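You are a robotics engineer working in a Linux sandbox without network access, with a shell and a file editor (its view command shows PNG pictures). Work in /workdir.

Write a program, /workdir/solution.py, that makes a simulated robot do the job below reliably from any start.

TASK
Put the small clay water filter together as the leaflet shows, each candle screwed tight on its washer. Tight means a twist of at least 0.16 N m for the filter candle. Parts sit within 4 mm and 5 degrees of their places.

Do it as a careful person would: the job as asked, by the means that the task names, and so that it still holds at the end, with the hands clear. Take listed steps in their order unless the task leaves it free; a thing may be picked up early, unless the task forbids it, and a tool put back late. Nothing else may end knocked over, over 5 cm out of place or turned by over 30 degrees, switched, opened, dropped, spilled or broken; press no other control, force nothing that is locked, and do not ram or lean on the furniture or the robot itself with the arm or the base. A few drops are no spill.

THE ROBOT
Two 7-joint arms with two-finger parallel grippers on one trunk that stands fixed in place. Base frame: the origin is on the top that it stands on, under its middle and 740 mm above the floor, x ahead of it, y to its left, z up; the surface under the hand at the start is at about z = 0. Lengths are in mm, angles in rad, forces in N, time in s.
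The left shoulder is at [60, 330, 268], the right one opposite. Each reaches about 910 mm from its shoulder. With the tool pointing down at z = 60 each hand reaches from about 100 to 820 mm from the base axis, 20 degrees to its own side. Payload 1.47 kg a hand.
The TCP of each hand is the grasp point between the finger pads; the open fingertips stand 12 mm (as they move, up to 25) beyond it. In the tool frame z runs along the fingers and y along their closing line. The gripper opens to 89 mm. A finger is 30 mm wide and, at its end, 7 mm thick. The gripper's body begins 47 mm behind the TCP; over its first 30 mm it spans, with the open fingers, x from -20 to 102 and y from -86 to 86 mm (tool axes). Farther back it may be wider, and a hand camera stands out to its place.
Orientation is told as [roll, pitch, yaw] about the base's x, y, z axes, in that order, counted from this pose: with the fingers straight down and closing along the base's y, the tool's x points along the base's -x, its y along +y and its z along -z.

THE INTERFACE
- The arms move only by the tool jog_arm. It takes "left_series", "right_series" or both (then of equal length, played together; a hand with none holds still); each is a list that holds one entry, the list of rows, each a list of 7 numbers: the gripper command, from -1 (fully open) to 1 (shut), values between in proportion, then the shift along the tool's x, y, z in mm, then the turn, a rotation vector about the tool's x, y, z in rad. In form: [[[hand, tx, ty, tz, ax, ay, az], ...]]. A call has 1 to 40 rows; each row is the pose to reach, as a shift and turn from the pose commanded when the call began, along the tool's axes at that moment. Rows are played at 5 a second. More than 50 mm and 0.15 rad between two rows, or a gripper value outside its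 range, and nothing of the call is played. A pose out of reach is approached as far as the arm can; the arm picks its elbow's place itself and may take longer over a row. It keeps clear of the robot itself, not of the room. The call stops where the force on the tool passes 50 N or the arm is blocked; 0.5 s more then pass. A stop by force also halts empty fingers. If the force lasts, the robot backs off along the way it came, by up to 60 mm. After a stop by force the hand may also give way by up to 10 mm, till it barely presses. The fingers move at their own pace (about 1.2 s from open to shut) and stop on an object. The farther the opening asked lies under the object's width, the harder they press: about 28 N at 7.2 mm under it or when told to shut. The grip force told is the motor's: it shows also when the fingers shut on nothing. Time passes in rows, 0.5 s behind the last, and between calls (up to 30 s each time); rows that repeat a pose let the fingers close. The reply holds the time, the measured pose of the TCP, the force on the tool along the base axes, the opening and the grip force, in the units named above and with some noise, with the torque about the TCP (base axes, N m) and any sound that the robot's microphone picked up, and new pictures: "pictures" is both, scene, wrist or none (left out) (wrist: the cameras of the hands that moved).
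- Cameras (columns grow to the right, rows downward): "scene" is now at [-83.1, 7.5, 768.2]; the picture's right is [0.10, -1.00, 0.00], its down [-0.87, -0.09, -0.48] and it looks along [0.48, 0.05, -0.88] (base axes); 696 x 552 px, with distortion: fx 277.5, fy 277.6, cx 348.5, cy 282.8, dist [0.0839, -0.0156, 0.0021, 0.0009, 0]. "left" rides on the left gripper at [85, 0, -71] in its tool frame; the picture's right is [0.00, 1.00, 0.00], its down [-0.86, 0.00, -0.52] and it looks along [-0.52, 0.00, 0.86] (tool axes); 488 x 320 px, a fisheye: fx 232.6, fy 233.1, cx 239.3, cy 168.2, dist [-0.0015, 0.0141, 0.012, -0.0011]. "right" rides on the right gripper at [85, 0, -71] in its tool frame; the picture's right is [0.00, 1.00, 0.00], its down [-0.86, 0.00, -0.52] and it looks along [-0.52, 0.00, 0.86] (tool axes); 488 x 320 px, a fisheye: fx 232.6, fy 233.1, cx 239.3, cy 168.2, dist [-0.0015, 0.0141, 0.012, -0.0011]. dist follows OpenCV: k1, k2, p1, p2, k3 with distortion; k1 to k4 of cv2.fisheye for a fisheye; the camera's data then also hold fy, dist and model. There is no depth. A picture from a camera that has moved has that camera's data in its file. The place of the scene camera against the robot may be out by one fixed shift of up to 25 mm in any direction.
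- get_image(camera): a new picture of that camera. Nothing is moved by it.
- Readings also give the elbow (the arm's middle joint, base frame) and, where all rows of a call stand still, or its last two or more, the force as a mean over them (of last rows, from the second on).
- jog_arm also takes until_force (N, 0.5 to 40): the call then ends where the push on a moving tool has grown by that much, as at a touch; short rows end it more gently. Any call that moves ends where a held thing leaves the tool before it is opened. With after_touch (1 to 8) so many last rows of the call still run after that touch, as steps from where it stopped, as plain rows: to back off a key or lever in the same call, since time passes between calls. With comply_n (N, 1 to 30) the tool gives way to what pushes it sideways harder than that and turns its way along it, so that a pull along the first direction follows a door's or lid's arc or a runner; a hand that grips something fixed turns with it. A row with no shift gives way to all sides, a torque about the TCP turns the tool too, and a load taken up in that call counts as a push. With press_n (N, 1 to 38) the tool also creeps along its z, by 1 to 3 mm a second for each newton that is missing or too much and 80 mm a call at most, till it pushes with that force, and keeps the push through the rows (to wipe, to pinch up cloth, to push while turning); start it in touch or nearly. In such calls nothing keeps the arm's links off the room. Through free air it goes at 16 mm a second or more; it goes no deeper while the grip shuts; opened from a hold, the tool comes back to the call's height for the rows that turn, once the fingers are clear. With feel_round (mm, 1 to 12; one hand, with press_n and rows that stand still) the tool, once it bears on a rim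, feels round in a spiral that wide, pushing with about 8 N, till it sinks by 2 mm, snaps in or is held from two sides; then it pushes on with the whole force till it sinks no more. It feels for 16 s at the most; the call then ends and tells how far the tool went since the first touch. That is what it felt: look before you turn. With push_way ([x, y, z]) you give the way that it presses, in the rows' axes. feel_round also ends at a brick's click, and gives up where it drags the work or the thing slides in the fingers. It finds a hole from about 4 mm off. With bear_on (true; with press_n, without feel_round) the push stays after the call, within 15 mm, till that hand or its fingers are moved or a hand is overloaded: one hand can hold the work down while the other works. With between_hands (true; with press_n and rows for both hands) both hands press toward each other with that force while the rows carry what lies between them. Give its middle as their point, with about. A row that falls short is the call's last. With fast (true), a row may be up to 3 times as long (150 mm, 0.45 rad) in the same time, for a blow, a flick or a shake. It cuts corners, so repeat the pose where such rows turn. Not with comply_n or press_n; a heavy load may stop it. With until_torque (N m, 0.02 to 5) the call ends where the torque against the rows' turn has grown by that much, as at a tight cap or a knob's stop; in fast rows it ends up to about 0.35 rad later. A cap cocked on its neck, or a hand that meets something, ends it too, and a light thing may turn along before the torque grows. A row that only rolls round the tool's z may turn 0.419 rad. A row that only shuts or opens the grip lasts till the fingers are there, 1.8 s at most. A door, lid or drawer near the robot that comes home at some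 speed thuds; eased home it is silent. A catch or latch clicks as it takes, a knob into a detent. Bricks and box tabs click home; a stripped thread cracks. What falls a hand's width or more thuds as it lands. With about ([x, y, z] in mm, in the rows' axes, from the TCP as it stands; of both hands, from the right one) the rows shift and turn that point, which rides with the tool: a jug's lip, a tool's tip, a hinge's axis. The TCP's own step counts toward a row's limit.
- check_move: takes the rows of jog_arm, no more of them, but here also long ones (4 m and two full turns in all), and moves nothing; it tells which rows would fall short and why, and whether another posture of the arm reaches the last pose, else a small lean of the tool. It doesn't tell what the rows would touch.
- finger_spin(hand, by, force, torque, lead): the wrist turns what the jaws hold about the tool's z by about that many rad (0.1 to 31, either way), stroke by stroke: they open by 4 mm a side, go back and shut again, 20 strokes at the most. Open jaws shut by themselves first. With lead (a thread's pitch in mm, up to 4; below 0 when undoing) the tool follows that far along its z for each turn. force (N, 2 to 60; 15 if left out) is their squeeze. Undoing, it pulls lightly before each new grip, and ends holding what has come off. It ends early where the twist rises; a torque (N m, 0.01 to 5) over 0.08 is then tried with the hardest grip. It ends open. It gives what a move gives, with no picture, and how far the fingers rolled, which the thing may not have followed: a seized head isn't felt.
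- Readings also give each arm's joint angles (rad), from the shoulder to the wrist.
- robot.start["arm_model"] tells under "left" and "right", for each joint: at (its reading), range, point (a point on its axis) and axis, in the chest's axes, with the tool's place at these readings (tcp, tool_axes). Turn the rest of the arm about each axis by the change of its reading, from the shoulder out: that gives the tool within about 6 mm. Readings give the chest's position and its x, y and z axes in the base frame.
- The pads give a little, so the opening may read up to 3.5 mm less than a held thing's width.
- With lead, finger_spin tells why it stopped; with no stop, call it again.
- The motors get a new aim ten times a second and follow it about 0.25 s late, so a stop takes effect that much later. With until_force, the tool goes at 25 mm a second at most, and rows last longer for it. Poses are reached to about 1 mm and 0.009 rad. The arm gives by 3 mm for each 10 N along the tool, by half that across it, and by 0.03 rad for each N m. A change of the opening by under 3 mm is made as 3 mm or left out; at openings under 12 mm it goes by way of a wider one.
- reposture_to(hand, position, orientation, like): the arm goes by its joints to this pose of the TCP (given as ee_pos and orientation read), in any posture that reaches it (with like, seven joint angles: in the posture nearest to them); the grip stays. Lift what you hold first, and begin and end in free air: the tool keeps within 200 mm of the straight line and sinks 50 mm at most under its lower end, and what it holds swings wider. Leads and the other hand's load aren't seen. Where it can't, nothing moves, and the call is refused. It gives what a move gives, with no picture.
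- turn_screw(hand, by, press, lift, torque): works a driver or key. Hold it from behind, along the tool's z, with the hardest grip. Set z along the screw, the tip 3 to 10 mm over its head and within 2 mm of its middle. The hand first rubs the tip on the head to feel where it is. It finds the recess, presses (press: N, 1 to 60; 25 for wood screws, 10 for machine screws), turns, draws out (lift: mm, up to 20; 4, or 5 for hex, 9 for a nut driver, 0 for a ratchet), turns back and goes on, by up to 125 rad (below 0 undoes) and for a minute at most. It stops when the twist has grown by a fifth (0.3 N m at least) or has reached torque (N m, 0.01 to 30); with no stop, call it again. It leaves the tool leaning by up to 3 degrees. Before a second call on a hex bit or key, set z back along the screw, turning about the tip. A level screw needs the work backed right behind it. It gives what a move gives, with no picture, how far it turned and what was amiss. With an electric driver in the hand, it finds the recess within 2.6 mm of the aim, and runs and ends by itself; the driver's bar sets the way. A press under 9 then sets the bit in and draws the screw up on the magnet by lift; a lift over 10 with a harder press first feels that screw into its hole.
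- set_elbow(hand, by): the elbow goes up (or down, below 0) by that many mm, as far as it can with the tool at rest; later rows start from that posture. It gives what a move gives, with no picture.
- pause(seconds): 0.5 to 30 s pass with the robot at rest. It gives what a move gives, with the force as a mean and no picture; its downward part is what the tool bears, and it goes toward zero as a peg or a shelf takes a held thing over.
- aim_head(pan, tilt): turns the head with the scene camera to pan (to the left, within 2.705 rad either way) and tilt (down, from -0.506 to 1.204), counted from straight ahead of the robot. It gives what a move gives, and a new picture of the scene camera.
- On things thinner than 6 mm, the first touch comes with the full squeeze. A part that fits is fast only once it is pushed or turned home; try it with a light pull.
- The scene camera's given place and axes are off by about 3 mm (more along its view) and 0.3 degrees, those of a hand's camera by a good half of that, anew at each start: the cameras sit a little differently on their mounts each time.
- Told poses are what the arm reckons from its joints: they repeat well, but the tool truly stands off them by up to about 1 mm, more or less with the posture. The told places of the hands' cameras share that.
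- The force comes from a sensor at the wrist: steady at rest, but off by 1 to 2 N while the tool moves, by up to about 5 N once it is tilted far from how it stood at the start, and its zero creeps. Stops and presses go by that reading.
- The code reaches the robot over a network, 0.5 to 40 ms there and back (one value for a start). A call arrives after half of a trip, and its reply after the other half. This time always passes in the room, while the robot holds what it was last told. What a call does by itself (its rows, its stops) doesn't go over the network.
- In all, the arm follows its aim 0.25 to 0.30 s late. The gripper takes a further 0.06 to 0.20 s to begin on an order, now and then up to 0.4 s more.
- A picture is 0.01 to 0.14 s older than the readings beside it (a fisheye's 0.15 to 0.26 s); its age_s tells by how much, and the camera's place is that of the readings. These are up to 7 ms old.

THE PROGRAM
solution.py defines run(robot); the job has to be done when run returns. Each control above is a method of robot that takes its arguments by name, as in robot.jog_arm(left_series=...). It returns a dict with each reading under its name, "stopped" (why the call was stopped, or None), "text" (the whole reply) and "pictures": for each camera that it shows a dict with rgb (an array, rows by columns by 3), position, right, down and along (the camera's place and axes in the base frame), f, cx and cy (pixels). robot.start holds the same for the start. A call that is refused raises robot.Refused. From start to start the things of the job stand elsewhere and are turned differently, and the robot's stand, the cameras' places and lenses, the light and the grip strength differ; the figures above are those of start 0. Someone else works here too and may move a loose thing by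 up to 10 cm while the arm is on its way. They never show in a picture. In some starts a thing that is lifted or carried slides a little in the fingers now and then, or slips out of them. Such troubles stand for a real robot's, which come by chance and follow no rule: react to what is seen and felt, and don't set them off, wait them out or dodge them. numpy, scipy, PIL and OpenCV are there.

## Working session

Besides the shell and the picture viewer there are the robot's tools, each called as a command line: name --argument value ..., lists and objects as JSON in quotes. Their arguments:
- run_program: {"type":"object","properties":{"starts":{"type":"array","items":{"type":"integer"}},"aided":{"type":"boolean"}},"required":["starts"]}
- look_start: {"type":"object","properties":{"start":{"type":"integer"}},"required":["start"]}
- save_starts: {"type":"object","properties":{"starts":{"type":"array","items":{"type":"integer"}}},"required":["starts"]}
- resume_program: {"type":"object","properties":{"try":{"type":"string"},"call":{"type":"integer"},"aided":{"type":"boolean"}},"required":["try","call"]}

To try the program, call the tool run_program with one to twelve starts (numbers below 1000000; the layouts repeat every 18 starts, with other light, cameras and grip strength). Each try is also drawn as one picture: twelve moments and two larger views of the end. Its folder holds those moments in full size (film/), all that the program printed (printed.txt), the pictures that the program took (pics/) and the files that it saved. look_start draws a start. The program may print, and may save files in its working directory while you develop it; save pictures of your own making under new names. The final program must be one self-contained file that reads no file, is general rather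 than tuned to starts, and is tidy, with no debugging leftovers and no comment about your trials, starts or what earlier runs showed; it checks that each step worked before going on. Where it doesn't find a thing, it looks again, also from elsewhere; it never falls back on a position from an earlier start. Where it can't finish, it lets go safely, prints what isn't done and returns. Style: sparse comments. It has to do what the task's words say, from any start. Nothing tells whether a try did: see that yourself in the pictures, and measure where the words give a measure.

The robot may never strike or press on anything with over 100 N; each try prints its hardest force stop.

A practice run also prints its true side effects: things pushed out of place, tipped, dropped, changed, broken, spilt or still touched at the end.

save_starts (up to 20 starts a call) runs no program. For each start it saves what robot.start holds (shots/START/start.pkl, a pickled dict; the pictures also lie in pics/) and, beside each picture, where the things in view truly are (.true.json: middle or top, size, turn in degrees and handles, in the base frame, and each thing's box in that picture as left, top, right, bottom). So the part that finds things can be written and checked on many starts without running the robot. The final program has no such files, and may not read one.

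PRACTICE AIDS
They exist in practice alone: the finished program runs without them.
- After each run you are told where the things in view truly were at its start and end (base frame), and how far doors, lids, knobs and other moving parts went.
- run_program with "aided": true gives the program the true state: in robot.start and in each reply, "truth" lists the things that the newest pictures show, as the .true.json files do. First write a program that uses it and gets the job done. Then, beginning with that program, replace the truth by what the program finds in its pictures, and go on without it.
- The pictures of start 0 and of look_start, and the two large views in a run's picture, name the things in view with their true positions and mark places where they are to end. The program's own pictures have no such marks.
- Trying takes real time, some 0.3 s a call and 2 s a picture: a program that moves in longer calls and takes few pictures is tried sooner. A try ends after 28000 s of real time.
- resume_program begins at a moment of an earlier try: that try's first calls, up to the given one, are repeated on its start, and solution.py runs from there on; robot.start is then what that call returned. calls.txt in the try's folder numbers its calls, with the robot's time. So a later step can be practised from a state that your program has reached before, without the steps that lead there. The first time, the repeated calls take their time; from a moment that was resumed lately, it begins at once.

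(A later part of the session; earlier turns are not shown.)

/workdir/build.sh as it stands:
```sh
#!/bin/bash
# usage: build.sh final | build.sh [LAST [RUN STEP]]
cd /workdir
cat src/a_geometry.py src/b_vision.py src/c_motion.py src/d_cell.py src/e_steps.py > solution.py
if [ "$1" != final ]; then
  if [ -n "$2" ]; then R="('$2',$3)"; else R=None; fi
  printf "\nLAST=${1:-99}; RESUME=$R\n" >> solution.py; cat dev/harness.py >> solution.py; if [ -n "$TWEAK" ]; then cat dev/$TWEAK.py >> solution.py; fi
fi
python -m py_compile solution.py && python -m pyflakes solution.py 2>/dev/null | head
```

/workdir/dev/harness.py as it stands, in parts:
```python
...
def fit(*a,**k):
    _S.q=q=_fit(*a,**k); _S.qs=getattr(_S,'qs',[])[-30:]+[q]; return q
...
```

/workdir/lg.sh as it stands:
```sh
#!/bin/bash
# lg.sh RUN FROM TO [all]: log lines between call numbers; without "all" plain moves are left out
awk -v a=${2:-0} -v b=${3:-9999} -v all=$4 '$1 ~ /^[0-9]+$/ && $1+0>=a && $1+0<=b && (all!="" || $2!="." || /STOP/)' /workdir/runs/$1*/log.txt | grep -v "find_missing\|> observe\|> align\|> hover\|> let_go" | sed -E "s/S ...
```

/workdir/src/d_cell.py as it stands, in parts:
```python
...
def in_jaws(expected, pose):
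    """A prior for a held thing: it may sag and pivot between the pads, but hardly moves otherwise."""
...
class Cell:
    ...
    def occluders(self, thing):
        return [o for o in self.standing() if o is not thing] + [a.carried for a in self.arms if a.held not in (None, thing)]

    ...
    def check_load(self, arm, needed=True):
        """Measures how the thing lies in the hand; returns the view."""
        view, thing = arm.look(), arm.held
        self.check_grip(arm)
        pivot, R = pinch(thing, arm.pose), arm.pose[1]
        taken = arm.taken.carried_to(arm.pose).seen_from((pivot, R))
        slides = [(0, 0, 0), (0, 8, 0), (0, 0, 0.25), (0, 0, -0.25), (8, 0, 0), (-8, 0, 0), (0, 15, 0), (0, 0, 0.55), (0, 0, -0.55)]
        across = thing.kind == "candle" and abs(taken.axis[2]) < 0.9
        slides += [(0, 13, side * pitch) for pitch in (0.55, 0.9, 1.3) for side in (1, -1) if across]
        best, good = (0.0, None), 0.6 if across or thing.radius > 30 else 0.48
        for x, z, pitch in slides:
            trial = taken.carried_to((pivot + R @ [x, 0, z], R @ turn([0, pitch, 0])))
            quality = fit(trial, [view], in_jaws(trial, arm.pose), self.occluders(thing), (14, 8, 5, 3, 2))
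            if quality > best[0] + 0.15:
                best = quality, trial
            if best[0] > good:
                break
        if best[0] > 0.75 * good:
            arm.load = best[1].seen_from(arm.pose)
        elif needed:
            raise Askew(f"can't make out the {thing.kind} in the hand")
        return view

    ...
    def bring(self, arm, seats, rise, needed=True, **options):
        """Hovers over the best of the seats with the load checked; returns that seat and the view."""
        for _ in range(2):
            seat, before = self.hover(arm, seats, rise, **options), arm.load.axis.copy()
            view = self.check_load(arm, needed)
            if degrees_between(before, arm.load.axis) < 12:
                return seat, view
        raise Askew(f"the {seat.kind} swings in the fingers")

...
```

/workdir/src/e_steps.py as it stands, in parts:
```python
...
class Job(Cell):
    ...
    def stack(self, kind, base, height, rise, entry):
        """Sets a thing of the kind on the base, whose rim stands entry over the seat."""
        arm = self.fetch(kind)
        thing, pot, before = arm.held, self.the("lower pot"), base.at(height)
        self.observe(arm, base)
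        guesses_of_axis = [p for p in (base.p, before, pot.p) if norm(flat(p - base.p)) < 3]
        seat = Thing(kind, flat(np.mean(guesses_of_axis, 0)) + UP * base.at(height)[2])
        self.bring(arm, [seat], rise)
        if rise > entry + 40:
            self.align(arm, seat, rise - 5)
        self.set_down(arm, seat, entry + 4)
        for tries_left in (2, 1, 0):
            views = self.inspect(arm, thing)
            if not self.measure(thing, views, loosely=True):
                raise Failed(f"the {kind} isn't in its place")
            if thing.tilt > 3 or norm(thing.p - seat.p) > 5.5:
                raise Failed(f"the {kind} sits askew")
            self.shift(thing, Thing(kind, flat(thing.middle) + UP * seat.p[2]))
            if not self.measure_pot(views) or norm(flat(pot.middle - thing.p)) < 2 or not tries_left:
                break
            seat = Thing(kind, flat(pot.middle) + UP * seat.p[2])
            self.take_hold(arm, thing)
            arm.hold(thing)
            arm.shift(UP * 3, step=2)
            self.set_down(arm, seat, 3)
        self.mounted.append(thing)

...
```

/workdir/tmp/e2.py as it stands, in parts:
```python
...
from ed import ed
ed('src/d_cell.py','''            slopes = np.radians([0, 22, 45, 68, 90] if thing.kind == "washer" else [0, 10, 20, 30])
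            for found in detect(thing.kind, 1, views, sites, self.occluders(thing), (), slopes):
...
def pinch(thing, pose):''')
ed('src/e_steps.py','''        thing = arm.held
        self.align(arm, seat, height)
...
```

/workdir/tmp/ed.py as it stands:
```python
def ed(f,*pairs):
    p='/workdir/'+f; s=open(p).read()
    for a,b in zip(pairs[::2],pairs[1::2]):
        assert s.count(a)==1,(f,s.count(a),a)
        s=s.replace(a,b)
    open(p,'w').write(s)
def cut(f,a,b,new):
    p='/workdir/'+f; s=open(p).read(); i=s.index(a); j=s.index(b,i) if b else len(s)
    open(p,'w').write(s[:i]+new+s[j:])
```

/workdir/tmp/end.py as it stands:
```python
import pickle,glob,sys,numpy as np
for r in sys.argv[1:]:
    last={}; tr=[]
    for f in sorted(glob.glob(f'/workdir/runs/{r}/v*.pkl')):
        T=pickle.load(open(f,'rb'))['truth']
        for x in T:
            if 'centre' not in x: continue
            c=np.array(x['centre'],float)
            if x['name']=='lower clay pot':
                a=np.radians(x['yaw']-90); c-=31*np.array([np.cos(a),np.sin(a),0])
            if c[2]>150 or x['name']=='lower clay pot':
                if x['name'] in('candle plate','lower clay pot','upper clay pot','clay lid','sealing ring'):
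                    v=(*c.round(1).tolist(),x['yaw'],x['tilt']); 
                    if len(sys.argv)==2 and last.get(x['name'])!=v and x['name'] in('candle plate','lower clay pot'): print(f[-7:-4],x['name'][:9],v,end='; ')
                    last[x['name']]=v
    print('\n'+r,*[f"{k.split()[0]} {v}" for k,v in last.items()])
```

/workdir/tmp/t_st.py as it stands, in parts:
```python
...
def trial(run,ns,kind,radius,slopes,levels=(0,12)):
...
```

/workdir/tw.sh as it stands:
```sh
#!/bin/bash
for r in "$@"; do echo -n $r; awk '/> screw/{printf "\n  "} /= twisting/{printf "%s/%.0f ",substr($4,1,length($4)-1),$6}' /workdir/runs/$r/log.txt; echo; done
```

```bash
cd /workdir && cat > tmp/e3.py <<'EOF'
import sys; sys.path.insert(0,'tmp')
from ed import ed
ed('src/d_cell.py','''            quality = fit(trial, [view], in_jaws(trial, arm.pose), self.occluders(thing), (14, 8, 5, 3, 2))
''','''            for _ in range(2):
                before = trial.middle
                quality = fit(trial, [view], in_jaws(trial, arm.pose), self.occluders(thing), (14, 8, 5, 3, 2))
                if thing.radius < 30 or norm(trial.middle - before) < 4:
                    break
''')
ed('src/e_steps.py','''            if thing.tilt > 3 or norm(thing.p - seat.p) > 5.5:
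''','''            if thing.tilt > 2.2 or thing.p[2] - seat.p[2] > 3 or norm(thing.p - seat.p) > 5.5:
''')
EOF
python tmp/e3.py; grep -n -A3 'def middle' src/a_geometry.py; grep -h 'measure True.*\(<lid\|<upper pot\) \[[^]]* \(22[0-9]\|29[0-9]\|30[0-9]\)\.[0-9]*\]' runs/04[3-6]*/log.txt runs/05[34]*/log.txt | grep ',v' | sed -E 's/.*<(lid|upper pot) \[[^]]* ([0-9.]+)\] tilt ([0-9.]+)>.*/\1 \2 \3/' | python -c "
import sys,numpy as np
R=[l.split() for l in sys.stdin]
for k in ('lid','upper'):
    a=np.array([[float(x) for x in r[-2:]] for r in R if r[0]==k]); print(k,len(a),a.min(0),a.max(0))"; W=170 ./lg.sh 054_start340 0 700 | grep -B12 -A3 '! pick' | head -40
```

```text
144:    def middle(self):
145-        return self.at(self.height / 2)
146-
147-    def at(self, height):
lid 47 [2.973e+02 1.000e-01] [299.1   1.3]
upper 45 [2.232e+02 1.000e-01] [224.9   0.7]
 368 = twisting 0.140 push 6.5
 372 = twisting 0.160 push 8.0
 375 = twisting 0.170 push 7.7
 378 = twisting 0.220 push 6.2
 382 = twisting 0.245 push 7.4
 385 #### step 8 call 385 cpu 54
 385 > mount_candle 2
 385 > pick L <candle [627.7 664.1 22.5] tilt 90.0>
 385 = approach [636.8 651.9 28.9] z[0. 0. -10.] x[-6. 8. -0.] cost 0.0 q[-0.2 0.8 -0.5 1.3 0.4 1.1 1.5]
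 389 = measure True q0.93 [v58] <candle [628.5 663.8 22.5] tilt 90.0> err[0.5 -1.2 0.5] tt90 ty-143.0
 389 = approach [637.7 651.7 28.9] z[0. 0. -10.] x[-6. 8. -0.] cost 0.0 q[-0.2 0.8 -0.5 1.2 0.4 1.1 1.5]
 392 = measure True q0.91 [v58,v59] <candle [628.7 663.9 22.1] tilt 90.0> err[0.7 -1.1 0.1] tt90 ty-143.0
 397 ! pick Failed the grasp missed the candle
 397 ! mount_candle Failed the grasp missed the candle
 397 > recover the grasp missed the candle 1
 403 = measure False q0.12 [v60,v61] <candle [628.7 663.9 22.5] tilt 90.0> err[70.7 -48.1 0.5] tt90 ty94.0
```

```bash
cd /workdir && n=$(grep -m1 ' ! pick' runs/054_start349/log.txt | awk '{print $1}'); W=170 ./lg.sh 054_start349 $((n-12)) $((n+22)) all | grep -v '\. rep'; n=$(grep -m1 ' ! pick' runs/054_start344/log.txt | awk '{print $1}'); W=170 ./lg.sh 054_start344 $((n-22)) $((n+60)) | head -30
```

```text
 148 . jog r t220 [398.4 115.3 205.2] w 34.5 g 8.2 F [-0.1 -0.1 -0.6] Mz 0.01 q7 -0.72 
 149 . jog r t223 [398.3 115.1 198.2] w 34.5 g 8.0 F [-0.2 -0.4 -0.2] Mz 0.01 q7 -0.71 force': 1.5} STOP 9
 149 = lower False off [-0.8 1. 15.6]
 150 . jog r t224 [398.3 115. 204.6] w 34.5 g 8.4 F [-0.1 -0.4 -0.7] Mz 0.01 q7 -0.72 
 151 . jog r t226 [398.6 114.3 197.2] w 34.5 g 7.9 F [-0.2 -0.4 -0.4] Mz 0.02 q7 -0.71 force': 1.5} STOP 11
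 151 = lower False off [-0.5 0.2 14.6]
 152 . jog r t228 [398. 113.7 204.8] w 34.5 g 8.5 F [0. -0.3 -0.6] Mz 0.0 q7 -0.71 
 153 . jog r t232 [398.1 113.3 189.8] w 34.5 g 8.8 F [-0.1 -0.4 0.] Mz 0.01 q7 -0.70 force': 1.5} STOP 17
 153 = lower False off [-1.1 -0.9 7.2]
 154 . jog r t233 [398.1 113.3 189.7] w 45.5 g 0.0 F [-0.1 -0.4 -0.5] Mz 0.01 q7 -0.70 
 155 . jog r t234 [392.4 127.7 232.7] w 45.5 g 0.0 F [0. -0.1 -0.4] Mz 0.0 q7 -0.72 
 160 = measure True q0.84 [v33,v34] <washer [398.8 114.8 163.7] tilt 0.4> err[-0.2 -0.2 0.7] tt0 ty104.0
 160 #### step 5 call 160 cpu 34
 160 > place_washer 2
 160 > pick R <washer [196.9 -326.5 21.] tilt 0.0>
 160 ! approach Blocked the right hand has no free way in
 160 ! approach Blocked the right hand has no free way in
 160 ! pick Blocked the right hand can't get at the washer
 161 > pick L <washer [196.9 -326.5 21.] tilt 0.0>
 161 = approach [196.9 -326.6 41.2] z[-2.4 -2.4 -9.4] x[6.6 6.6 -3.4] cost 1.1 q[0.5 0.9 1. 1.5 -0.6 0.9 2.3]
 162 . jog l t244 [281.6 423.4 439.9] w 48.8 g 0.1 F [0. -0.3 -0.3] Mz -0.01 q7 -0.01 
 166 = measure True q0.93 [v35] <washer [197. -326.8 21.] tilt 0.0> err[0. 0.2 0.] tt0 ty45.0
 166 = approach [197. -326.8 41.3] z[-2.4 -2.4 -9.4] x[-6.6 -6.6 3.4] cost 1.1 q[0.5 0.9 1. 1.5 -0.6 0.9 -0.8]
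 169 = measure True q0.97 [v35,v36] <washer [196.2 -326.8 21.1] tilt 0.0> err[-0.8 0.2 0.1] tt0 ty45.0
 170 . jog l t255 [207.5 -316. 82.8] w 48.8 g 0.2 F [0.4 -0.5 0.] Mz -0.03 q7 -0.80 
 171 . jog l t258 [195.8 -327. 41.1] w 48.8 g 0.0 F [0.4 -0.7 -0.3] Mz -0.04 q7 -0.78 force': 4} 
 172 . jog l t259 [195.8 -327. 41.1] w 32.4 g 3.3 F [0.2 -0.6 0.1] Mz -0.03 q7 -0.78 
 172 > ease_out
 173 . jog l t260 [196.6 -326.8 100.8] w 32.4 g 4.0 F [0. -0.9 0.] Mz -0.04 q7 -0.79 
 177 = measure True q0.94 [v37] <plate [372.1 82.6 164.] tilt 0.0> err[0.1 0.6 0.] tt0 ty-40.0 yaw -70.3 [0, 1, 2]
 177 = approach [330.5 89.7 191.1] z[1.7 -3. -9.4] x[4.7 -8.1 3.4] cost 1.3 q[0.7 -0.6 0. 2.7 0.2 0.8 -0.5]
 180 = check_load q0.88/0.88 v38 mid [-7.5 -0. 18.8] axis [21.5 0.3 -53.1] err[-0.1 -0.6 -0.1] tt2 ty120.0
 180 = measure True q0.92 [v37,v38] <plate [372. 82.4 164.] tilt 0.0> err[-0. 0.4 0.] tt0 ty-40.0 yaw -70.5 [0, 1, 2]
 181 . jog l t272 [330.2 90.3 205.] w 32.4 g 3.7 F [-0.3 -0.7 0.3] Mz 0.02 q7 -0.54 force': 5} 
 182 . jog l t276 [330.6 90.1 189.6] w 34.0 g 8.3 F [-0.4 -0.7 0.6] Mz 0.02 q7 -0.55 force': 1.5} STOP 18
 182 = lower False off [0.3 -0.1 6.4]
 298 = twisting 0.225 push 7.1
 301 = twisting 0.245 push 7.3
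 304 = twisting 0.270 push 7.5
 307 #### step 7 call 307 cpu 63
 307 > mount_candle 1
 307 > pick L <candle [372.8 -163.9 46.1] tilt 3.0>
 307 = approach [371.7 -165.3 80.8] z[0.3 0.4 -10.] x[-7.1 -7.1 -0.5] cost 0.0 q[1. 0.5 0. 1.6 -0.1 1.1 -1.3]
 312 = measure False q0.00 [v62] <candle [372.8 -163.9 46.1] tilt 3.0> err[-120.2 -314.9 -163.9] tt0 ty106.0
 312 = measure False q0.00 [v62] <candle [372.8 -163.9 46.1] tilt 3.0> err[-120.2 -314.9 -163.9] tt0 ty106.0
 318 ! observe Lost the candle isn't where it was
 318 ! pick Lost the candle isn't where it was
 318 ! mount_candle Lost the candle isn't where it was
 318 > recover the candle isn't where it was 1
 318 > search <candle [372.8 -163.9 46.1] tilt 3.0>
 318 > hunt [candle]
 345 = measure True q0.90 [v71,v72] <candle [273.4 211.3 24.3] tilt 90.2> err[0.4 -0.7 1.3] tt92 ty160.0
 345 > mount_candle 1
 347 > pick R <candle [273.4 211.3 22.5] tilt 90.0>
 347 = approach [267.1 195.1 28.9] z[0.4 1. -9.9] x[3.6 9.3 1.1] cost 7.9 q[1.2 0.4 0. 2. 0. 0.7 -0.]
 352 = measure True q0.94 [v73] <candle [273.8 211.7 22.4] tilt 90.1> err[0.8 -0.3 -0.6] tt92 ty160.0
 352 = approach [267.4 195.5 28.8] z[0.4 1. -9.9] x[3.6 9.3 1.1] cost 7.9 q[1.2 0.4 0. 2. 0. 0.7 -0.]
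 355 = measure True q0.93 [v73,v74] <candle [273.8 211.4 22.6] tilt 90.2> err[0.8 -0.6 -0.4] tt92 ty160.0
 358 > ease_out
 360 > set_aside R
 360 = approach [404.5 -103.6 44.1] z[0.9 0.6 -9.9] x[8.6 5. 1.1] cost 0.6 q[0.6 -0. 0. 2.5 -0. 0.5 0.1]
 365 = check_load q0.79/0.79 v75 mid [16.3 0.1 7.6] axis [-57.1 -0.3 -4.3] err[0.5 -0.2 0.5] tt92 ty122.0
 367 . jog r t568 [404. -103.2 40.5] w 43.3 g 26.8 F [-0.8 -0.2 0.2] Mz 0.01 q7 -0.00 force': 3} STOP 30
 367 = lower True off [-0.4 0.2 -0.4]
 369 > pick R <candle [419. -95. 34.5] tilt 90.0>
 369 = approach [432.2 -87.4 40.9] z[0. 0. -10.] x[8.7 5. 0.] cost 0.5 q[0.6 0.1 0. 2.3 -0. 0.8 0.1]
```

```bash
cd /workdir && n=$(grep -m1 'met something' runs/054_start349/log.txt | awk '{print $1}'); W=170 ./lg.sh 054_start349 $((n-9)) $((n+10)) all | grep -v '\. rep'; python tmp/end.py $(ls runs | grep ^054) | grep -v '^$' | cut -c1-200;  ./tw.sh $(ls runs | grep ^054) | awk '/^0/{printf "\n%s",$1;next}{m=0;for(i=1;i<=NF;i++){split($i,a,"/"); if(a[1]>m)m=a[1]} printf " %.2f",m}'
```

```text
 190 . jog l t285 [299.6 143.4 255.9] w 56.8 g 0.1 F [-0.6 -0.4 0.3] Mz 0.02 q7 -0.52 
 193 = measure True q0.89 [v41] <candle [506.2 246.8 34.4] tilt 90.0> err[0.2 -0.2 0.4] tt90 ty27.0
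 193 = approach [499.1 260.4 40.8] z[0. -0. -10.] x[4.6 -8.9 0.] cost 0.0 q[0.2 0.1 0. 2.3 0. 0.8 -0.9]
 196 = measure True q0.91 [v41,v42] <candle [506.2 246.7 34.] tilt 89.9> err[0.2 -0.3 -0.] tt90 ty27.0
 197 . jog l t293 [498.2 260.3 85.5] w 56.8 g 0.0 F [0. -0.5 0.] Mz -0.01 q7 -0.93 
 198 . jog l t294 [499.8 260.2 77.5] w 56.8 g 0.1 F [-0.2 -1. 1.1] Mz 0.0 q7 -0.93 force': 4} STOP 4
 199 . jog l t295 [498.8 260.7 127.3] w 56.8 g 0.1 F [-0.2 -0.7 0.1] Mz 0.0 q7 -0.93 
 199 ! pick Failed the hand met something on its way to the candle
 199 ! mount_candle Failed the hand met something on its way to the candle
 199 > recover the hand met something on its way to the 1
 205 = measure False q0.00 [v43,v44] <candle [506.2 246.7 34.5] tilt 90.0> err[-31.8 -68.3 0.5] tt90 ty139.0
 205 = measure False q0.00 [v43,v44] <candle [506.2 246.7 34.5] tilt 90.0> err[-31.8 -68.3 0.5] tt90 ty139.0
054_start340 lower (455.0, 170.0, 85.0, 90.0, 0) candle (454.0, 169.0, 164.0, -29.0, 0) sealing (454.0, 168.0, 164.0, -29.0, 0) upper (454.0, 171.0, 225.0, 46.0, 0) clay (455.0, 170.0, 299.0, 105.0, 0
054_start342 lower (371.5, 82.3, 85.0, 44.0, 0) candle (372.0, 82.0, 164.0, -74.0, 0) sealing (373.0, 82.0, 164.0, 136.0, 0) upper (371.0, 82.0, 225.0, 91.0, 0) clay (371.0, 82.0, 299.0, -45.0, 0)
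054_start343 lower (372.5, 82.3, 85.0, 44.0, 0) candle (373.0, 83.0, 164.0, -75.0, 0) sealing (372.0, 81.0, 164.0, 133.0, 0) upper (372.0, 82.0, 225.0, 60.0, 0) clay (373.0, 82.0, 299.0, 105.0, 0)
054_start344 lower (456.0, 172.1, 85.0, 88.0, 0) candle (455.0, 171.0, 164.0, 90.0, 0) sealing (455.0, 170.0, 164.0, 151.0, 0) upper (455.0, 171.0, 225.0, 86.0, 0) clay (454.0, 170.0, 299.0, -135.0, 0
054_start345 lower (372.5, 82.3, 85.0, 44.0, 0) candle (373.0, 82.0, 164.0, -75.0, 0) sealing (373.0, 84.0, 164.0, -105.0, 0) upper (373.0, 81.0, 225.0, 16.0, 0) clay (373.0, 81.0, 299.0, -45.0, 0)
054_start346 lower (372.5, 82.3, 85.0, 44.0, 0) candle (371.0, 83.0, 164.0, -75.0, 0) sealing (372.0, 84.0, 164.0, -105.0, 0) upper (372.0, 81.0, 225.0, 89.0, 0) clay (372.0, 82.0, 299.0, 75.0, 0)
054_start347 lower (371.5, 82.3, 85.0, 44.0, 0) candle (371.0, 82.0, 164.0, -74.0, 0) sealing (372.0, 82.0, 164.0, 135.0, 0) upper (371.0, 82.0, 225.0, -15.0, 0) clay (372.0, 81.0, 299.0, 105.0, 0)
054_start348 lower (372.1, 81.9, 85.0, 45.0, 0) candle (372.0, 82.0, 164.0, 45.0, 0) sealing (370.0, 81.0, 164.0, 15.0, 0) upper (372.0, 82.0, 225.0, -117.0, 0) clay (372.0, 81.0, 299.0, -15.0, 0)
054_start349 lower (371.5, 82.3, 85.0, 44.0, 0) candle (372.0, 82.0, 164.0, -75.0, 0) sealing (372.0, 83.0, 164.0, -105.0, 0) upper (372.0, 82.0, 225.0, 28.0, 0) clay (372.0, 81.0, 299.0, 75.0, 0)
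054_start350 lower (455.0, 169.5, 85.0, 89.0, 0) candle (454.0, 170.0, 164.0, 91.0, 0) sealing (454.0, 168.0, 164.0, -30.0, 0) upper (456.0, 170.0, 225.0, -75.0, 0) clay (455.0, 170.0, 299.0, -30.0, 0
054_start356 lower (454.0, 169.5, 85.0, 91.0, 0) candle (454.0, 168.0, 164.0, 91.0, 0) sealing (454.0, 168.0, 164.0, 62.0, 0) upper (622.0, 182.0, 202.0, 25.0, 27)
054_start359 lower (456.0, 169.5, 85.0, 89.0, 0) candle (456.0, 170.0, 164.0, 91.0, 0) sealing (455.0, 168.0, 164.0, 150.0, 0) upper (455.0, 169.0, 225.0, -60.0, 0) clay (456.0, 169.0, 299.0, 15.0, 0)

054_start340 0.24 0.24 0.28
054_start342 0.26 0.28 0.27
054_start343 0.28 0.27 0.27
054_start344 0.27 0.24 0.27
054_start345 0.23 0.23 0.26
054_start346 0.25 0.25 0.24
054_start347 0.31 0.28 0.27
054_start348 0.24 0.29 0.21
054_start349 0.28 0.32 0.25
054_start350 0.27 0.26 0.26
054_start356 0.31 0.28 0.37
054_start359 0.26 0.32 0.36
```

```bash
cd /workdir && ./build.sh && rm -rf src_bak_056 && cp -r src src_bak_056
```

```text
(no output)
```

run_program --starts '[351,352,353,354,355,357,358,362,368,374,377,366]' --aided true

```text
start 351: the program ran to its end; ended at 941 s after 569 calls; force stops 0; side effects: none; picture: runs/057_start351/film.png
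truly, at the start (base frame, mm): candle plate middle [117.0, -145.0, 27.0], turned 45.0 degrees; rubber washer middle [197.0, -327.0, 21.0], turned 45.0 degrees; rubber washer middle [236.0, -287.0, 21.0], turned 45.0 degrees; rubber washer middle [276.0, -247.0, 21.0], turned 45.0 degrees; sealing ring middle [325.0, -134.0, 23.0], turned 45.0 degrees; upper clay pot middle [598.0, 336.0, 71.0], turned 45.0 degrees; clay lid middle [587.0, 127.0, 35.0], turned 45.0 degrees; filter candle middle [848.0, 292.0, 22.0], turned -7.0 degrees; filter candle middle [742.0, 201.0, 34.0], turned 90.0 degrees; filter candle middle [464.0, 274.0, 34.0], turned 102.0 degrees; lower clay pot middle [393.0, 59.0, 85.0], turned 45.0 degrees; filter board middle [407.0, 46.0, 10.0], turned 45.0 degrees; filter leaflet middle [418.0, 457.0, 133.0], turned 44.0 degrees
truly, at the end (base frame, mm): candle plate middle [372.0, 82.0, 164.0], turned -75.0 degrees; upper clay pot middle [372.0, 83.0, 225.0], turned -46.0 degrees; clay lid middle [372.0, 82.0, 299.0], turned 105.0 degrees; filter leaflet middle [418.0, 457.0, 133.0], turned 44.0 degrees
The filter is put together.

start 352: the program ran to its end; ended at 1029 s after 612 calls; force stops 0; side effects: none; picture: runs/057_start352/film.png
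truly, at the start (base frame, mm): candle plate middle [375.0, -174.0, 27.0], turned 70.0 degrees; rubber washer middle [620.0, -242.0, 21.0], turned 90.0 degrees; rubber washer middle [620.0, -186.0, 21.0], turned 90.0 degrees; rubber washer middle [620.0, -130.0, 21.0], turned 90.0 degrees; sealing ring middle [575.0, -15.0, 23.0], turned 90.0 degrees; upper clay pot middle [435.0, 510.0, 71.0], turned 90.0 degrees; clay lid middle [575.0, 355.0, 35.0], turned 90.0 degrees; filter candle middle [648.0, 518.0, 34.0], turned -129.0 degrees; filter candle middle [557.0, 650.0, 27.0], turned 9.0 degrees; filter candle middle [432.0, 329.0, 34.0], turned 23.0 degrees; lower clay pot middle [486.0, 170.0, 85.0], turned 90.0 degrees; filter leaflet middle [222.0, 481.0, 133.0], turned 91.0 degrees; filter board middle [505.0, 170.0, 10.0], turned 90.0 degrees
truly, at the end (base frame, mm): candle plate middle [456.0, 169.0, 164.0], turned 92.0 degrees; upper clay pot middle [456.0, 170.0, 225.0], turned -45.0 degrees; clay lid middle [457.0, 169.0, 299.0], turned 105.0 degrees; filter leaflet middle [222.0, 481.0, 133.0], turned 91.0 degrees
The filter is put together.

start 353: the program ran to its end; ended at 1192 s after 750 calls; force stops 0; side effects: none; picture: runs/057_start353/film.png
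truly, at the start (base frame, mm): candle plate middle [117.0, -145.0, 27.0], turned 45.0 degrees; rubber washer middle [197.0, -327.0, 21.0], turned 45.0 degrees; rubber washer middle [236.0, -287.0, 21.0], turned 45.0 degrees; rubber washer middle [276.0, -247.0, 21.0], turned 45.0 degrees; sealing ring middle [325.0, -134.0, 23.0], turned 45.0 degrees; upper clay pot middle [598.0, 336.0, 71.0], turned 45.0 degrees; clay lid middle [587.0, 127.0, 35.0], turned 45.0 degrees; filter candle middle [818.0, 237.0, 34.0], turned -85.0 degrees; filter candle middle [766.0, 359.0, 22.0], turned 31.0 degrees; filter candle middle [431.0, 226.0, 34.0], turned -146.0 degrees; yellow t-shirt middle [324.0, 660.0, 32.0], its own corners (two of the hem, then the upper outer ends) [[383.0, 607.0, 1.0], [326.0, 653.0, 1.0], [358.0, 765.0, 1.0], [308.0, 567.0, 1.0]], the middle of its top edge [280.0, 736.0, 5.0], 20% lying open; filter leaflet middle [413.0, 446.0, 133.0], turned 44.0 degrees
truly, at the end (base frame, mm): candle plate middle [372.0, 82.0, 164.0], turned -75.0 degrees; upper clay pot middle [373.0, 83.0, 225.0], turned -75.0 degrees; clay lid middle [373.0, 82.0, 299.0], turned 77.0 degrees; filter leaflet middle [413.0, 446.0, 133.0], turned 44.0 degrees
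the washer swings in the fingers; trying again
the hand met something on its way to the candle; trying again
the hand met something on its way to the candle; trying again
the hand met something on its way to the candle; trying again
the hand met something on its way to the candle; trying again
the hand met something on its way to the candle; trying again
The filter is put together.

start 354: the program ran to its end; ended at 1057 s after 644 calls; force stops 0; side effects: none; picture: runs/057_start354/film.png
truly, at the start (base frame, mm): candle plate middle [117.0, -145.0, 27.0], turned 45.0 degrees; rubber washer middle [197.0, -327.0, 21.0], turned 45.0 degrees; rubber washer middle [236.0, -287.0, 21.0], turned 45.0 degrees; rubber washer middle [276.0, -247.0, 21.0], turned 45.0 degrees; sealing ring middle [325.0, -134.0, 23.0], turned 45.0 degrees; upper clay pot middle [664.0, 333.0, 71.0], turned -124.0 degrees; clay lid middle [587.0, 127.0, 35.0], turned 45.0 degrees; filter candle middle [806.0, 217.0, 34.0], turned 21.0 degrees; filter candle middle [738.0, 154.0, 34.0], turned 18.0 degrees; filter candle middle [434.0, 212.0, 34.0], turned -36.0 degrees; filter leaflet middle [441.0, 478.0, 133.0], turned 45.0 degrees; yellow t-shirt middle [324.0, 660.0, 32.0], its own corners (two of the hem, then the upper outer ends) [[383.0, 607.0, 1.0], [326.0, 653.0, 1.0], [358.0, 765.0, 1.0], [308.0, 567.0, 1.0]], the middle of its top edge [280.0, 736.0, 5.0], 20% lying open
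truly, at the end (base frame, mm): candle plate middle [372.0, 82.0, 164.0], turned -77.0 degrees; upper clay pot middle [372.0, 81.0, 225.0], turned 41.0 degrees; clay lid middle [373.0, 81.0, 299.0], turned 73.0 degrees; filter leaflet middle [441.0, 478.0, 133.0], turned 45.0 degrees
the hand met something on its way to the candle; trying again
The filter is put together.

start 355: the program ran to its end; ended at 1124 s after 680 calls; force stops 0; side effects: none; picture: runs/057_start355/film.png
truly, at the start (base frame, mm): candle plate middle [435.0, -170.0, 27.0], turned 90.0 degrees; rubber washer middle [620.0, -242.0, 21.0], turned 90.0 degrees; rubber washer middle [620.0, -186.0, 21.0], turned 90.0 degrees; rubber washer middle [620.0, -130.0, 21.0], turned 90.0 degrees; sealing ring middle [575.0, -15.0, 23.0], turned 90.0 degrees; upper clay pot middle [435.0, 510.0, 71.0], turned 90.0 degrees; clay lid middle [575.0, 355.0, 35.0], turned 90.0 degrees; filter candle middle [596.0, 601.0, 34.0], turned -53.0 degrees; filter candle middle [529.0, 637.0, 28.0], turned 176.0 degrees; filter candle middle [411.0, 304.0, 34.0], turned 14.0 degrees; lower clay pot middle [486.0, 170.0, 85.0], turned 90.0 degrees; filter leaflet middle [224.0, 455.0, 133.0], turned 89.0 degrees
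truly, at the end (base frame, mm): candle plate middle [455.0, 169.0, 164.0], turned 91.0 degrees; upper clay pot middle [456.0, 170.0, 225.0], turned -30.0 degrees; clay lid middle [456.0, 169.0, 299.0], turned 105.0 degrees; filter leaflet middle [224.0, 455.0, 133.0], turned 89.0 degrees
the grasp missed the candle; trying again
the ring met something on its way down; trying again
The filter is put together.

start 357: the program ran to its end; ended at 1105 s after 652 calls; force stops 0; side effects: none; picture: runs/057_start357/film.png
truly, at the start (base frame, mm): candle plate middle [117.0, -145.0, 27.0], turned 45.0 degrees; rubber washer middle [197.0, -327.0, 21.0], turned 45.0 degrees; rubber washer middle [236.0, -287.0, 21.0], turned 45.0 degrees; rubber washer middle [276.0, -247.0, 21.0], turned 45.0 degrees; sealing ring middle [325.0, -134.0, 23.0], turned 45.0 degrees; upper clay pot middle [598.0, 336.0, 71.0], turned 45.0 degrees; clay lid middle [587.0, 127.0, 35.0], turned 45.0 degrees; filter candle middle [803.0, 256.0, 34.0], turned -169.0 degrees; filter candle middle [703.0, 258.0, 34.0], turned 132.0 degrees; filter candle middle [429.0, 217.0, 34.0], turned 131.0 degrees; lower clay pot middle [393.0, 59.0, 85.0], turned 45.0 degrees; filter board middle [407.0, 46.0, 10.0], turned 45.0 degrees
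truly, at the end (base frame, mm): candle plate middle [372.0, 82.0, 164.0], turned -76.0 degrees; upper clay pot middle [371.0, 83.0, 225.0], turned 165.0 degrees; clay lid middle [372.0, 82.0, 299.0], turned 77.0 degrees; filter leaflet middle [428.0, 466.0, 133.0], turned 45.0 degrees
the candle slipped out of the hand; trying again
The filter is put together.

start 358: the program ran to its end; ended at 975 s after 592 calls; force stops 0; side effects: none; picture: runs/057_start358/film.png
truly, at the start (base frame, mm): candle plate middle [385.0, -161.0, 27.0], turned -7.0 degrees; rubber washer middle [620.0, -242.0, 21.0], turned 90.0 degrees; rubber washer middle [620.0, -186.0, 21.0], turned 90.0 degrees; rubber washer middle [620.0, -130.0, 21.0], turned 90.0 degrees; sealing ring middle [575.0, -15.0, 23.0], turned 90.0 degrees; upper clay pot middle [435.0, 510.0, 71.0], turned 90.0 degrees; clay lid middle [575.0, 355.0, 35.0], turned 90.0 degrees; filter candle middle [628.0, 665.0, 22.0], turned -143.0 degrees; filter candle middle [569.0, 572.0, 34.0], turned -124.0 degrees; filter candle middle [423.0, 328.0, 34.0], turned -1.0 degrees; lower clay pot middle [486.0, 170.0, 85.0], turned 90.0 degrees; filter leaflet middle [230.0, 460.0, 133.0], turned 90.0 degrees; filter board middle [505.0, 170.0, 10.0], turned 90.0 degrees
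truly, at the end (base frame, mm): candle plate middle [455.0, 170.0, 164.0], turned -29.0 degrees; upper clay pot middle [455.0, 170.0, 225.0], turned 13.0 degrees; clay lid middle [456.0, 169.0, 299.0], turned 105.0 degrees; filter leaflet middle [231.0, 460.0, 133.0], turned 90.0 degrees
The filter is put together.

start 362: the program ran to its end; ended at 1010 s after 595 calls; force stops 0; side effects: none; picture: runs/057_start362/film.png
truly, at the start (base frame, mm): candle plate middle [435.0, -170.0, 27.0], turned 90.0 degrees; rubber washer middle [620.0, -242.0, 21.0], turned 90.0 degrees; rubber washer middle [620.0, -186.0, 21.0], turned 90.0 degrees; rubber washer middle [620.0, -130.0, 21.0], turned 90.0 degrees; sealing ring middle [575.0, -15.0, 23.0], turned 90.0 degrees; upper clay pot middle [485.0, 578.0, 71.0], turned -95.0 degrees; clay lid middle [575.0, 355.0, 35.0], turned 90.0 degrees; filter candle middle [615.0, 570.0, 58.0], turned 90.0 degrees; filter candle middle [653.0, 654.0, 27.0], turned 166.0 degrees; filter candle middle [273.0, 212.0, 23.0], turned 160.0 degrees; lower clay pot middle [486.0, 170.0, 85.0], turned 90.0 degrees; filter leaflet middle [230.0, 460.0, 133.0], turned 90.0 degrees; filter board middle [505.0, 170.0, 10.0], turned 90.0 degrees
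truly, at the end (base frame, mm): candle plate middle [456.0, 171.0, 164.0], turned 91.0 degrees; upper clay pot middle [456.0, 170.0, 225.0], turned 146.0 degrees; clay lid middle [456.0, 170.0, 299.0], turned 105.0 degrees; filter leaflet middle [230.0, 460.0, 133.0], turned 90.0 degrees
The filter is put together.

start 368: the program ran to its end; ended at 944 s after 580 calls; force stops 0; side effects: none; picture: runs/057_start368/film.png
truly, at the start (base frame, mm): candle plate middle [435.0, -170.0, 27.0], turned 90.0 degrees; rubber washer middle [620.0, -242.0, 21.0], turned 90.0 degrees; rubber washer middle [620.0, -186.0, 21.0], turned 90.0 degrees; rubber washer middle [620.0, -130.0, 21.0], turned 90.0 degrees; sealing ring middle [575.0, -15.0, 23.0], turned 90.0 degrees; upper clay pot middle [435.0, 510.0, 71.0], turned 90.0 degrees; clay lid middle [575.0, 355.0, 35.0], turned 90.0 degrees; filter candle middle [595.0, 536.0, 34.0], turned 41.0 degrees; filter candle middle [580.0, 721.0, 22.0], turned -40.0 degrees; filter candle middle [306.0, 167.0, 22.0], turned -11.0 degrees; lower clay pot middle [486.0, 170.0, 85.0], turned 90.0 degrees; filter leaflet middle [230.0, 460.0, 133.0], turned 90.0 degrees; filter board middle [505.0, 170.0, 10.0], turned 90.0 degrees
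truly, at the end (base frame, mm): candle plate middle [454.0, 170.0, 164.0], turned 89.0 degrees; upper clay pot middle [455.0, 171.0, 225.0], turned 45.0 degrees; clay lid middle [455.0, 170.0, 299.0], turned 105.0 degrees; filter leaflet middle [230.0, 460.0, 133.0], turned 90.0 degrees
The filter is put together.

start 374: the program ran to its end; ended at 1064 s after 662 calls; force stops 0; side effects: none; picture: runs/057_start374/film.png
truly, at the start (base frame, mm): candle plate middle [435.0, -170.0, 27.0], turned 90.0 degrees; rubber washer middle [620.0, -242.0, 21.0], turned 90.0 degrees; rubber washer middle [620.0, -186.0, 21.0], turned 90.0 degrees; rubber washer middle [620.0, -130.0, 21.0], turned 90.0 degrees; sealing ring middle [575.0, -15.0, 23.0], turned 90.0 degrees; upper clay pot middle [474.0, 562.0, 71.0], turned 160.0 degrees; clay lid middle [575.0, 355.0, 35.0], turned 90.0 degrees; filter candle middle [641.0, 742.0, 22.0], turned -74.0 degrees; filter candle middle [660.0, 478.0, 34.0], turned 179.0 degrees; filter candle middle [425.0, 383.0, 34.0], turned 144.0 degrees; lower clay pot middle [486.0, 170.0, 85.0], turned 90.0 degrees; filter leaflet middle [223.0, 445.0, 133.0], turned 89.0 degrees; filter board middle [505.0, 170.0, 10.0], turned 90.0 degrees
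truly, at the end (base frame, mm): candle plate middle [455.0, 170.0, 164.0], turned 90.0 degrees; upper clay pot middle [456.0, 170.0, 225.0], turned 55.0 degrees; clay lid middle [456.0, 170.0, 299.0], turned 105.0 degrees; filter leaflet middle [223.0, 445.0, 133.0], turned 90.0 degrees
the ring met something on its way down; trying again
The filter is put together.

start 377: the program ran to its end; ended at 1055 s after 615 calls; force stops 0; side effects: none; picture: runs/057_start377/film.png
truly, at the start (base frame, mm): candle plate middle [435.0, -170.0, 27.0], turned 90.0 degrees; rubber washer middle [620.0, -242.0, 21.0], turned 90.0 degrees; rubber washer middle [620.0, -186.0, 21.0], turned 90.0 degrees; rubber washer middle [620.0, -130.0, 21.0], turned 90.0 degrees; sealing ring middle [575.0, -15.0, 23.0], turned 90.0 degrees; upper clay pot middle [435.0, 510.0, 71.0], turned 90.0 degrees; clay lid middle [575.0, 355.0, 35.0], turned 90.0 degrees; filter candle middle [640.0, 565.0, 34.0], turned -136.0 degrees; filter candle middle [567.0, 608.0, 34.0], turned -49.0 degrees; filter candle middle [411.0, 314.0, 34.0], turned -31.0 degrees; lower clay pot middle [486.0, 170.0, 85.0], turned 90.0 degrees; filter leaflet middle [221.0, 441.0, 133.0], turned 91.0 degrees; filter board middle [505.0, 170.0, 10.0], turned 90.0 degrees
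truly, at the end (base frame, mm): candle plate middle [456.0, 170.0, 164.0], turned 89.0 degrees; upper clay pot middle [457.0, 168.0, 225.0], turned 15.0 degrees; clay lid middle [457.0, 168.0, 299.0], turned -60.0 degrees; filter leaflet middle [221.0, 441.0, 133.0], turned 91.0 degrees
The filter is put together.

start 366: the program ran to its end; ended at 975 s after 587 calls; force stops 0; side effects: none; picture: runs/057_start366/film.png
truly, at the start (base frame, mm): candle plate middle [117.0, -145.0, 27.0], turned 45.0 degrees; rubber washer middle [197.0, -327.0, 21.0], turned 45.0 degrees; rubber washer middle [236.0, -287.0, 21.0], turned 45.0 degrees; rubber washer middle [276.0, -247.0, 21.0], turned 45.0 degrees; sealing ring middle [325.0, -134.0, 23.0], turned 45.0 degrees; upper clay pot middle [728.0, 390.0, 68.0], turned -132.0 degrees; clay lid middle [587.0, 127.0, 35.0], turned 45.0 degrees; filter candle middle [687.0, 220.0, 34.0], turned 144.0 degrees; filter candle middle [740.0, 171.0, 34.0], turned -47.0 degrees; filter candle middle [201.0, 61.0, 34.0], turned 173.0 degrees; lower clay pot middle [393.0, 59.0, 85.0], turned 45.0 degrees; filter board middle [407.0, 46.0, 10.0], turned 45.0 degrees; filter leaflet middle [417.0, 445.0, 133.0], turned 45.0 degrees
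truly, at the end (base frame, mm): candle plate middle [372.0, 82.0, 164.0], turned -74.0 degrees; upper clay pot middle [372.0, 82.0, 225.0], turned -177.0 degrees; clay lid middle [372.0, 81.0, 299.0], turned -45.0 degrees; filter leaflet middle [417.0, 445.0, 133.0], turned 45.0 degrees
The filter is put together.
```

```bash
cd /workdir && grep '####\|^ *[0-9]* ! ' runs/057_start353/log.txt | cut -c1-100; n=$(grep -m1 'met something' runs/057_start353/log.txt | awk '{print $1}'); W=170 ./lg.sh 057_start353 $((n-22)) $((n+100)) | grep -v '\. rep\|> recover\|! mount\|> mount' | head -70
```

```text
   0 #### step 0 call 0 cpu 1
  58 #### step 1 call 58 cpu 13
  78 #### step 2 call 78 cpu 15
 110 #### step 3 call 110 cpu 19
 141 #### step 4 call 141 cpu 21
 166 ! place_washer Askew the washer swings in the fingers
 214 #### step 5 call 214 cpu 28
 244 #### step 6 call 244 cpu 31
 274 ! mount_candle Failed the hand met something on its way to the candle
 369 #### step 7 call 369 cpu 42
 380 ! mount_candle Failed the hand met something on its way to the candle
 395 ! mount_candle Failed the hand met something on its way to the candle
 410 ! mount_candle Failed the hand met something on its way to the candle
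 425 ! mount_candle Failed the hand met something on its way to the candle
 540 #### step 8 call 540 cpu 66
 625 #### step 9 call 625 cpu 69
 648 #### step 10 call 648 cpu 77
 688 #### step 11 call 688 cpu 81
 719 #### step 12 call 719 cpu 84
 750 #### end cpu 88
 252 = measure False q0.25 [v55,v56] <candle [431.9 226.7 34.6] tilt 87.4> err[-73.1 12.7 0.6] tt90 ty102.0
 252 = measure False q0.25 [v55,v56] <candle [431.9 226.7 34.6] tilt 87.4> err[-73.1 12.7 0.6] tt90 ty102.0
 255 = measure False q0.08 [v57] <candle [431.9 226.7 34.6] tilt 87.4> err[-73.1 12.7 0.6] tt90 ty102.0
 255 = measure False q0.12 [v57] <candle [431.9 226.7 34.6] tilt 87.4> err[-73.1 12.7 0.6] tt90 ty102.0
 267 = measure True q0.92 [v60,v61] <candle [505.1 213.2 33.5] tilt 90.1> err[0.1 -0.8 -0.5] tt90 ty102.0
 267 = approach [520. 216.3 40.9] z[0. 0. -10.] x[-9.8 -2. -0.] cost 0.0 q[0.2 0.2 0. 2.2 -0. 0.8 -2.7]
 271 = measure True q0.92 [v60,v61,v62] <candle [505.1 213.3 34.] tilt 90.0> err[0.1 -0.7 0.] tt90 ty102.0
 273 . jog l t376 [519.7 216.3 47.8] w 56.9 g 0.0 F [-0.2 0.7 1.1] Mz 0.0 q7 -2.70 force': 4} STOP 10
 274 ! pick Failed the hand met something on its way to the candle
 280 = measure True q0.82 [v63,v64] <candle [505.2 213.1 33.9] tilt 89.6> err[0.2 0.1 -0.1] tt90 ty102.0
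 281 > pick R <candle [217.5 -5.6 34.5] tilt 90.0>
 281 = approach [230.1 -12.9 40.9] z[1. -0.5 -9.9] x[-8.6 4.9 -1.1] cost 0.5 q[1.2 -0.2 0. 2.6 -0.2 0.7 -1.4]
 286 = measure True q0.90 [v65] <candle [217.5 -6. 34.5] tilt 90.0> err[0.5 -1. 0.5] tt90 ty-120.0
 286 = approach [230.2 -13.3 40.9] z[1. -0.5 -9.9] x[-8.6 4.9 -1.1] cost 0.6 q[1.2 -0.2 0. 2.6 -0.2 0.7 -1.4]
 289 = measure True q0.91 [v65,v66] <candle [217.6 -5.7 34.5] tilt 90.0> err[0.6 -0.7 0.5] tt90 ty-120.0
 292 > ease_out
 293 > hand_over R
 298 = check_load q0.66/0.66 v67 mid [15.1 0.1 4.5] axis [57. -0.1 -6.3] err[0.2 -0.5 0.1] tt45 ty-176.0
 299 = approach [360. 97. 326.7] z[0. -7.1 -7.1] x[0.1 7.1 -7.1] cost 0.0 q[0.1 -0.6 0. 2.4 0.8 1.4 1.5]
 308 = measure True q0.94 [v68] <plate [371.5 81.2 164.] tilt 0.0> err[-0.5 -0.8 0.] tt0 ty-40.0 yaw -69.8 [0, 1, 2]
 308 = approach [385.5 41.5 254.6] z[-0. -0. -10.] x[0.1 10. -0.] cost 0.0 q[0.7 -0.1 0. 1.8 0. 1.5 2.3]
 311 = check_load q0.73/0.73 v69 mid [0.8 0.4 35.8] axis [-0.1 0. -57.3] err[-0.2 -0.8 -0.1] tt0 ty-176.0
 311 = measure True q0.97 [v68,v69] <plate [371.5 81.2 164.] tilt 0.0> err[-0.5 -0.8 0.] tt0 ty-40.0 yaw -69.8 [0, 1, 2]
 312 = weight 1.40
 314 . jog l t437 [385.9 40.7 255.] w 43.6 g 22.0 F [0. 0.2 -1.2] Mz 0.0 q7 2.26 force': 1.5} STOP 16
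 314 = lower False off [0.3 -0.5 2.4]
 314 > screw L
 318 = twisting 0.007 push -0.3
 342 . jog l t534 [384.4 41.1 247.3] w 43.9 g 22.0 F [-0.1 0.1 -0.3] Mz -0.04 q7 -1.12 torque': 0.08} STOP 27
 344 = twisting -0.040 push 1.3
 348 = twisting 0.105 push 4.9
 352 = twisting 0.145 push 7.1
 355 = twisting 0.190 push 6.8
 359 = twisting 0.220 push 6.6
 363 = twisting 0.205 push 7.8
 366 = twisting 0.170 push 6.6
 369 #### step 7 call 369 cpu 42
 369 > pick L <candle [505.2 213.1 34.5] tilt 90.0>
 369 = approach [520.2 216.2 40.9] z[0. 0. -10.] x[-9.8 -2. -0.] cost 0.0 q[0.2 0.2 0. 2.2 -0. 0.8 -2.7]
 374 = measure True q0.92 [v70] <candle [505.3 212.2 34.5] tilt 90.0> err[0.3 -0.8 0.5] tt90 ty103.0
 374 = approach [520.2 215.6 40.9] z[0. -0. -10.] x[-9.8 -2.2 -0.] cost 0.0 q[0.2 0.2 0. 2.2 0. 0.8 -2.7]
```

```bash
cd /workdir && for r in 057_start355 057_start374; do n=$(grep -m1 'ring met something' runs/$r/log.txt | awk '{print $1}'); W=170 ./lg.sh $r $((n-8)) $((n)) all | head -12; done;  grep -h -A8 'check_load.*mid \[ *[-0-9.]* *-\?7[2-5]\.' runs/05[347]*/log.txt | grep -c 'STOP'
```

```text
 549 = measure True q0.92 [v78] <plate [454.1 169. 164.] tilt 0.0> err[0.1 -0. 0.] tt0 ty90.0 yaw -59.5 []
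 549 = approach [417.2 105. 210.8] z[0. 0. -10.] x[8.7 -5. -0.] cost 0.0 q[0.9 0.3 0. 1.5 0. 1.4 1.4]
 550 . rep r t940 [417.2 105.1 295.8] w 11.5 g 18.6 F [-0.8 -0.2 -0.9] Mz 0.0 q7 1.40 
 552 = check_load q0.95/0.95 v79 mid [-0.1 -73.6 17.] axis [0.3 0.1 -57.3] err[-0.1 0.2 0.2] tt0 ty150.0
 553 . jog r t946 [417.1 105.1 209.9] w 11.5 g 18.4 F [-1.2 -0.2 -0.4] Mz 0.01 q7 1.42 force': 5} 
 555 = check_load q0.89/0.89 v80 mid [0.1 -73.3 16.8] axis [0.5 0.1 -57.3] err[-0.2 -0.5 0.] tt1 ty150.0
 555 = measure True q0.85 [v78,v80] <plate [453.9 169.2 164.] tilt 0.0> err[-0.1 0.2 0.] tt0 ty90.0 yaw -59.5 []
 556 . jog r t949 [416.9 105.4 206.3] w 11.5 g 18.1 F [-2.3 -1.5 -0.1] Mz -0.01 q7 1.42 force': 5} STOP 2
 557 . jog r t950 [416.8 105. 216.9] w 11.5 g 18.8 F [-1.3 -0.2 -0.6] Mz 0.0 q7 1.42 
 557 ! align Failed the ring met something on its way down
 557 ! lay_ring Failed the ring met something on its way down
 557 ! place_ring Failed the ring met something on its way down
 531 = measure True q0.92 [v77] <plate [455.6 169.2 164.] tilt 0.0> err[0.6 -0.8 0.] tt0 ty90.0 yaw -60.4 []
 531 = approach [419. 105.1 210.8] z[0. -0. -10.] x[8.7 -5. 0.] cost 0.0 q[0.9 0.3 0. 1.5 -0. 1.4 1.4]
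 532 . rep r t876 [418.9 104.6 296.8] w 11.5 g 18.7 F [-0.1 0.1 -1.1] Mz -0.02 q7 1.40 
 534 = check_load q0.95/0.95 v78 mid [-0.2 -73.2 16.5] axis [0.3 0.5 -57.3] err[0.6 -0.7 1.1] tt0 ty-30.0
 535 . jog r t881 [419.3 105.7 210.5] w 11.5 g 18.9 F [-0.2 -0.2 -1.3] Mz -0.01 q7 1.41 force': 5} 
 537 = check_load q0.88/0.88 v79 mid [-0.1 -73. 16.] axis [0.7 0.5 -57.3] err[0.7 -1.1 1.1] tt1 ty-30.0
 537 = measure True q0.84 [v77,v79] <plate [455.6 169.1 164.] tilt 0.0> err[0.6 -0.9 0.] tt0 ty90.0 yaw -60.4 []
 538 . jog r t884 [419.1 105.6 207.1] w 11.5 g 18.4 F [-0.1 -0.2 -1.] Mz -0.02 q7 1.41 force': 5} STOP 2
 539 . jog r t885 [419.4 106. 217.8] w 11.5 g 18.7 F [-0.2 -0.1 -1.] Mz -0.02 q7 1.41 
 539 ! align Failed the ring met something on its way down
 539 ! lay_ring Failed the ring met something on its way down
 539 ! place_ring Failed the ring met something on its way down
6
```

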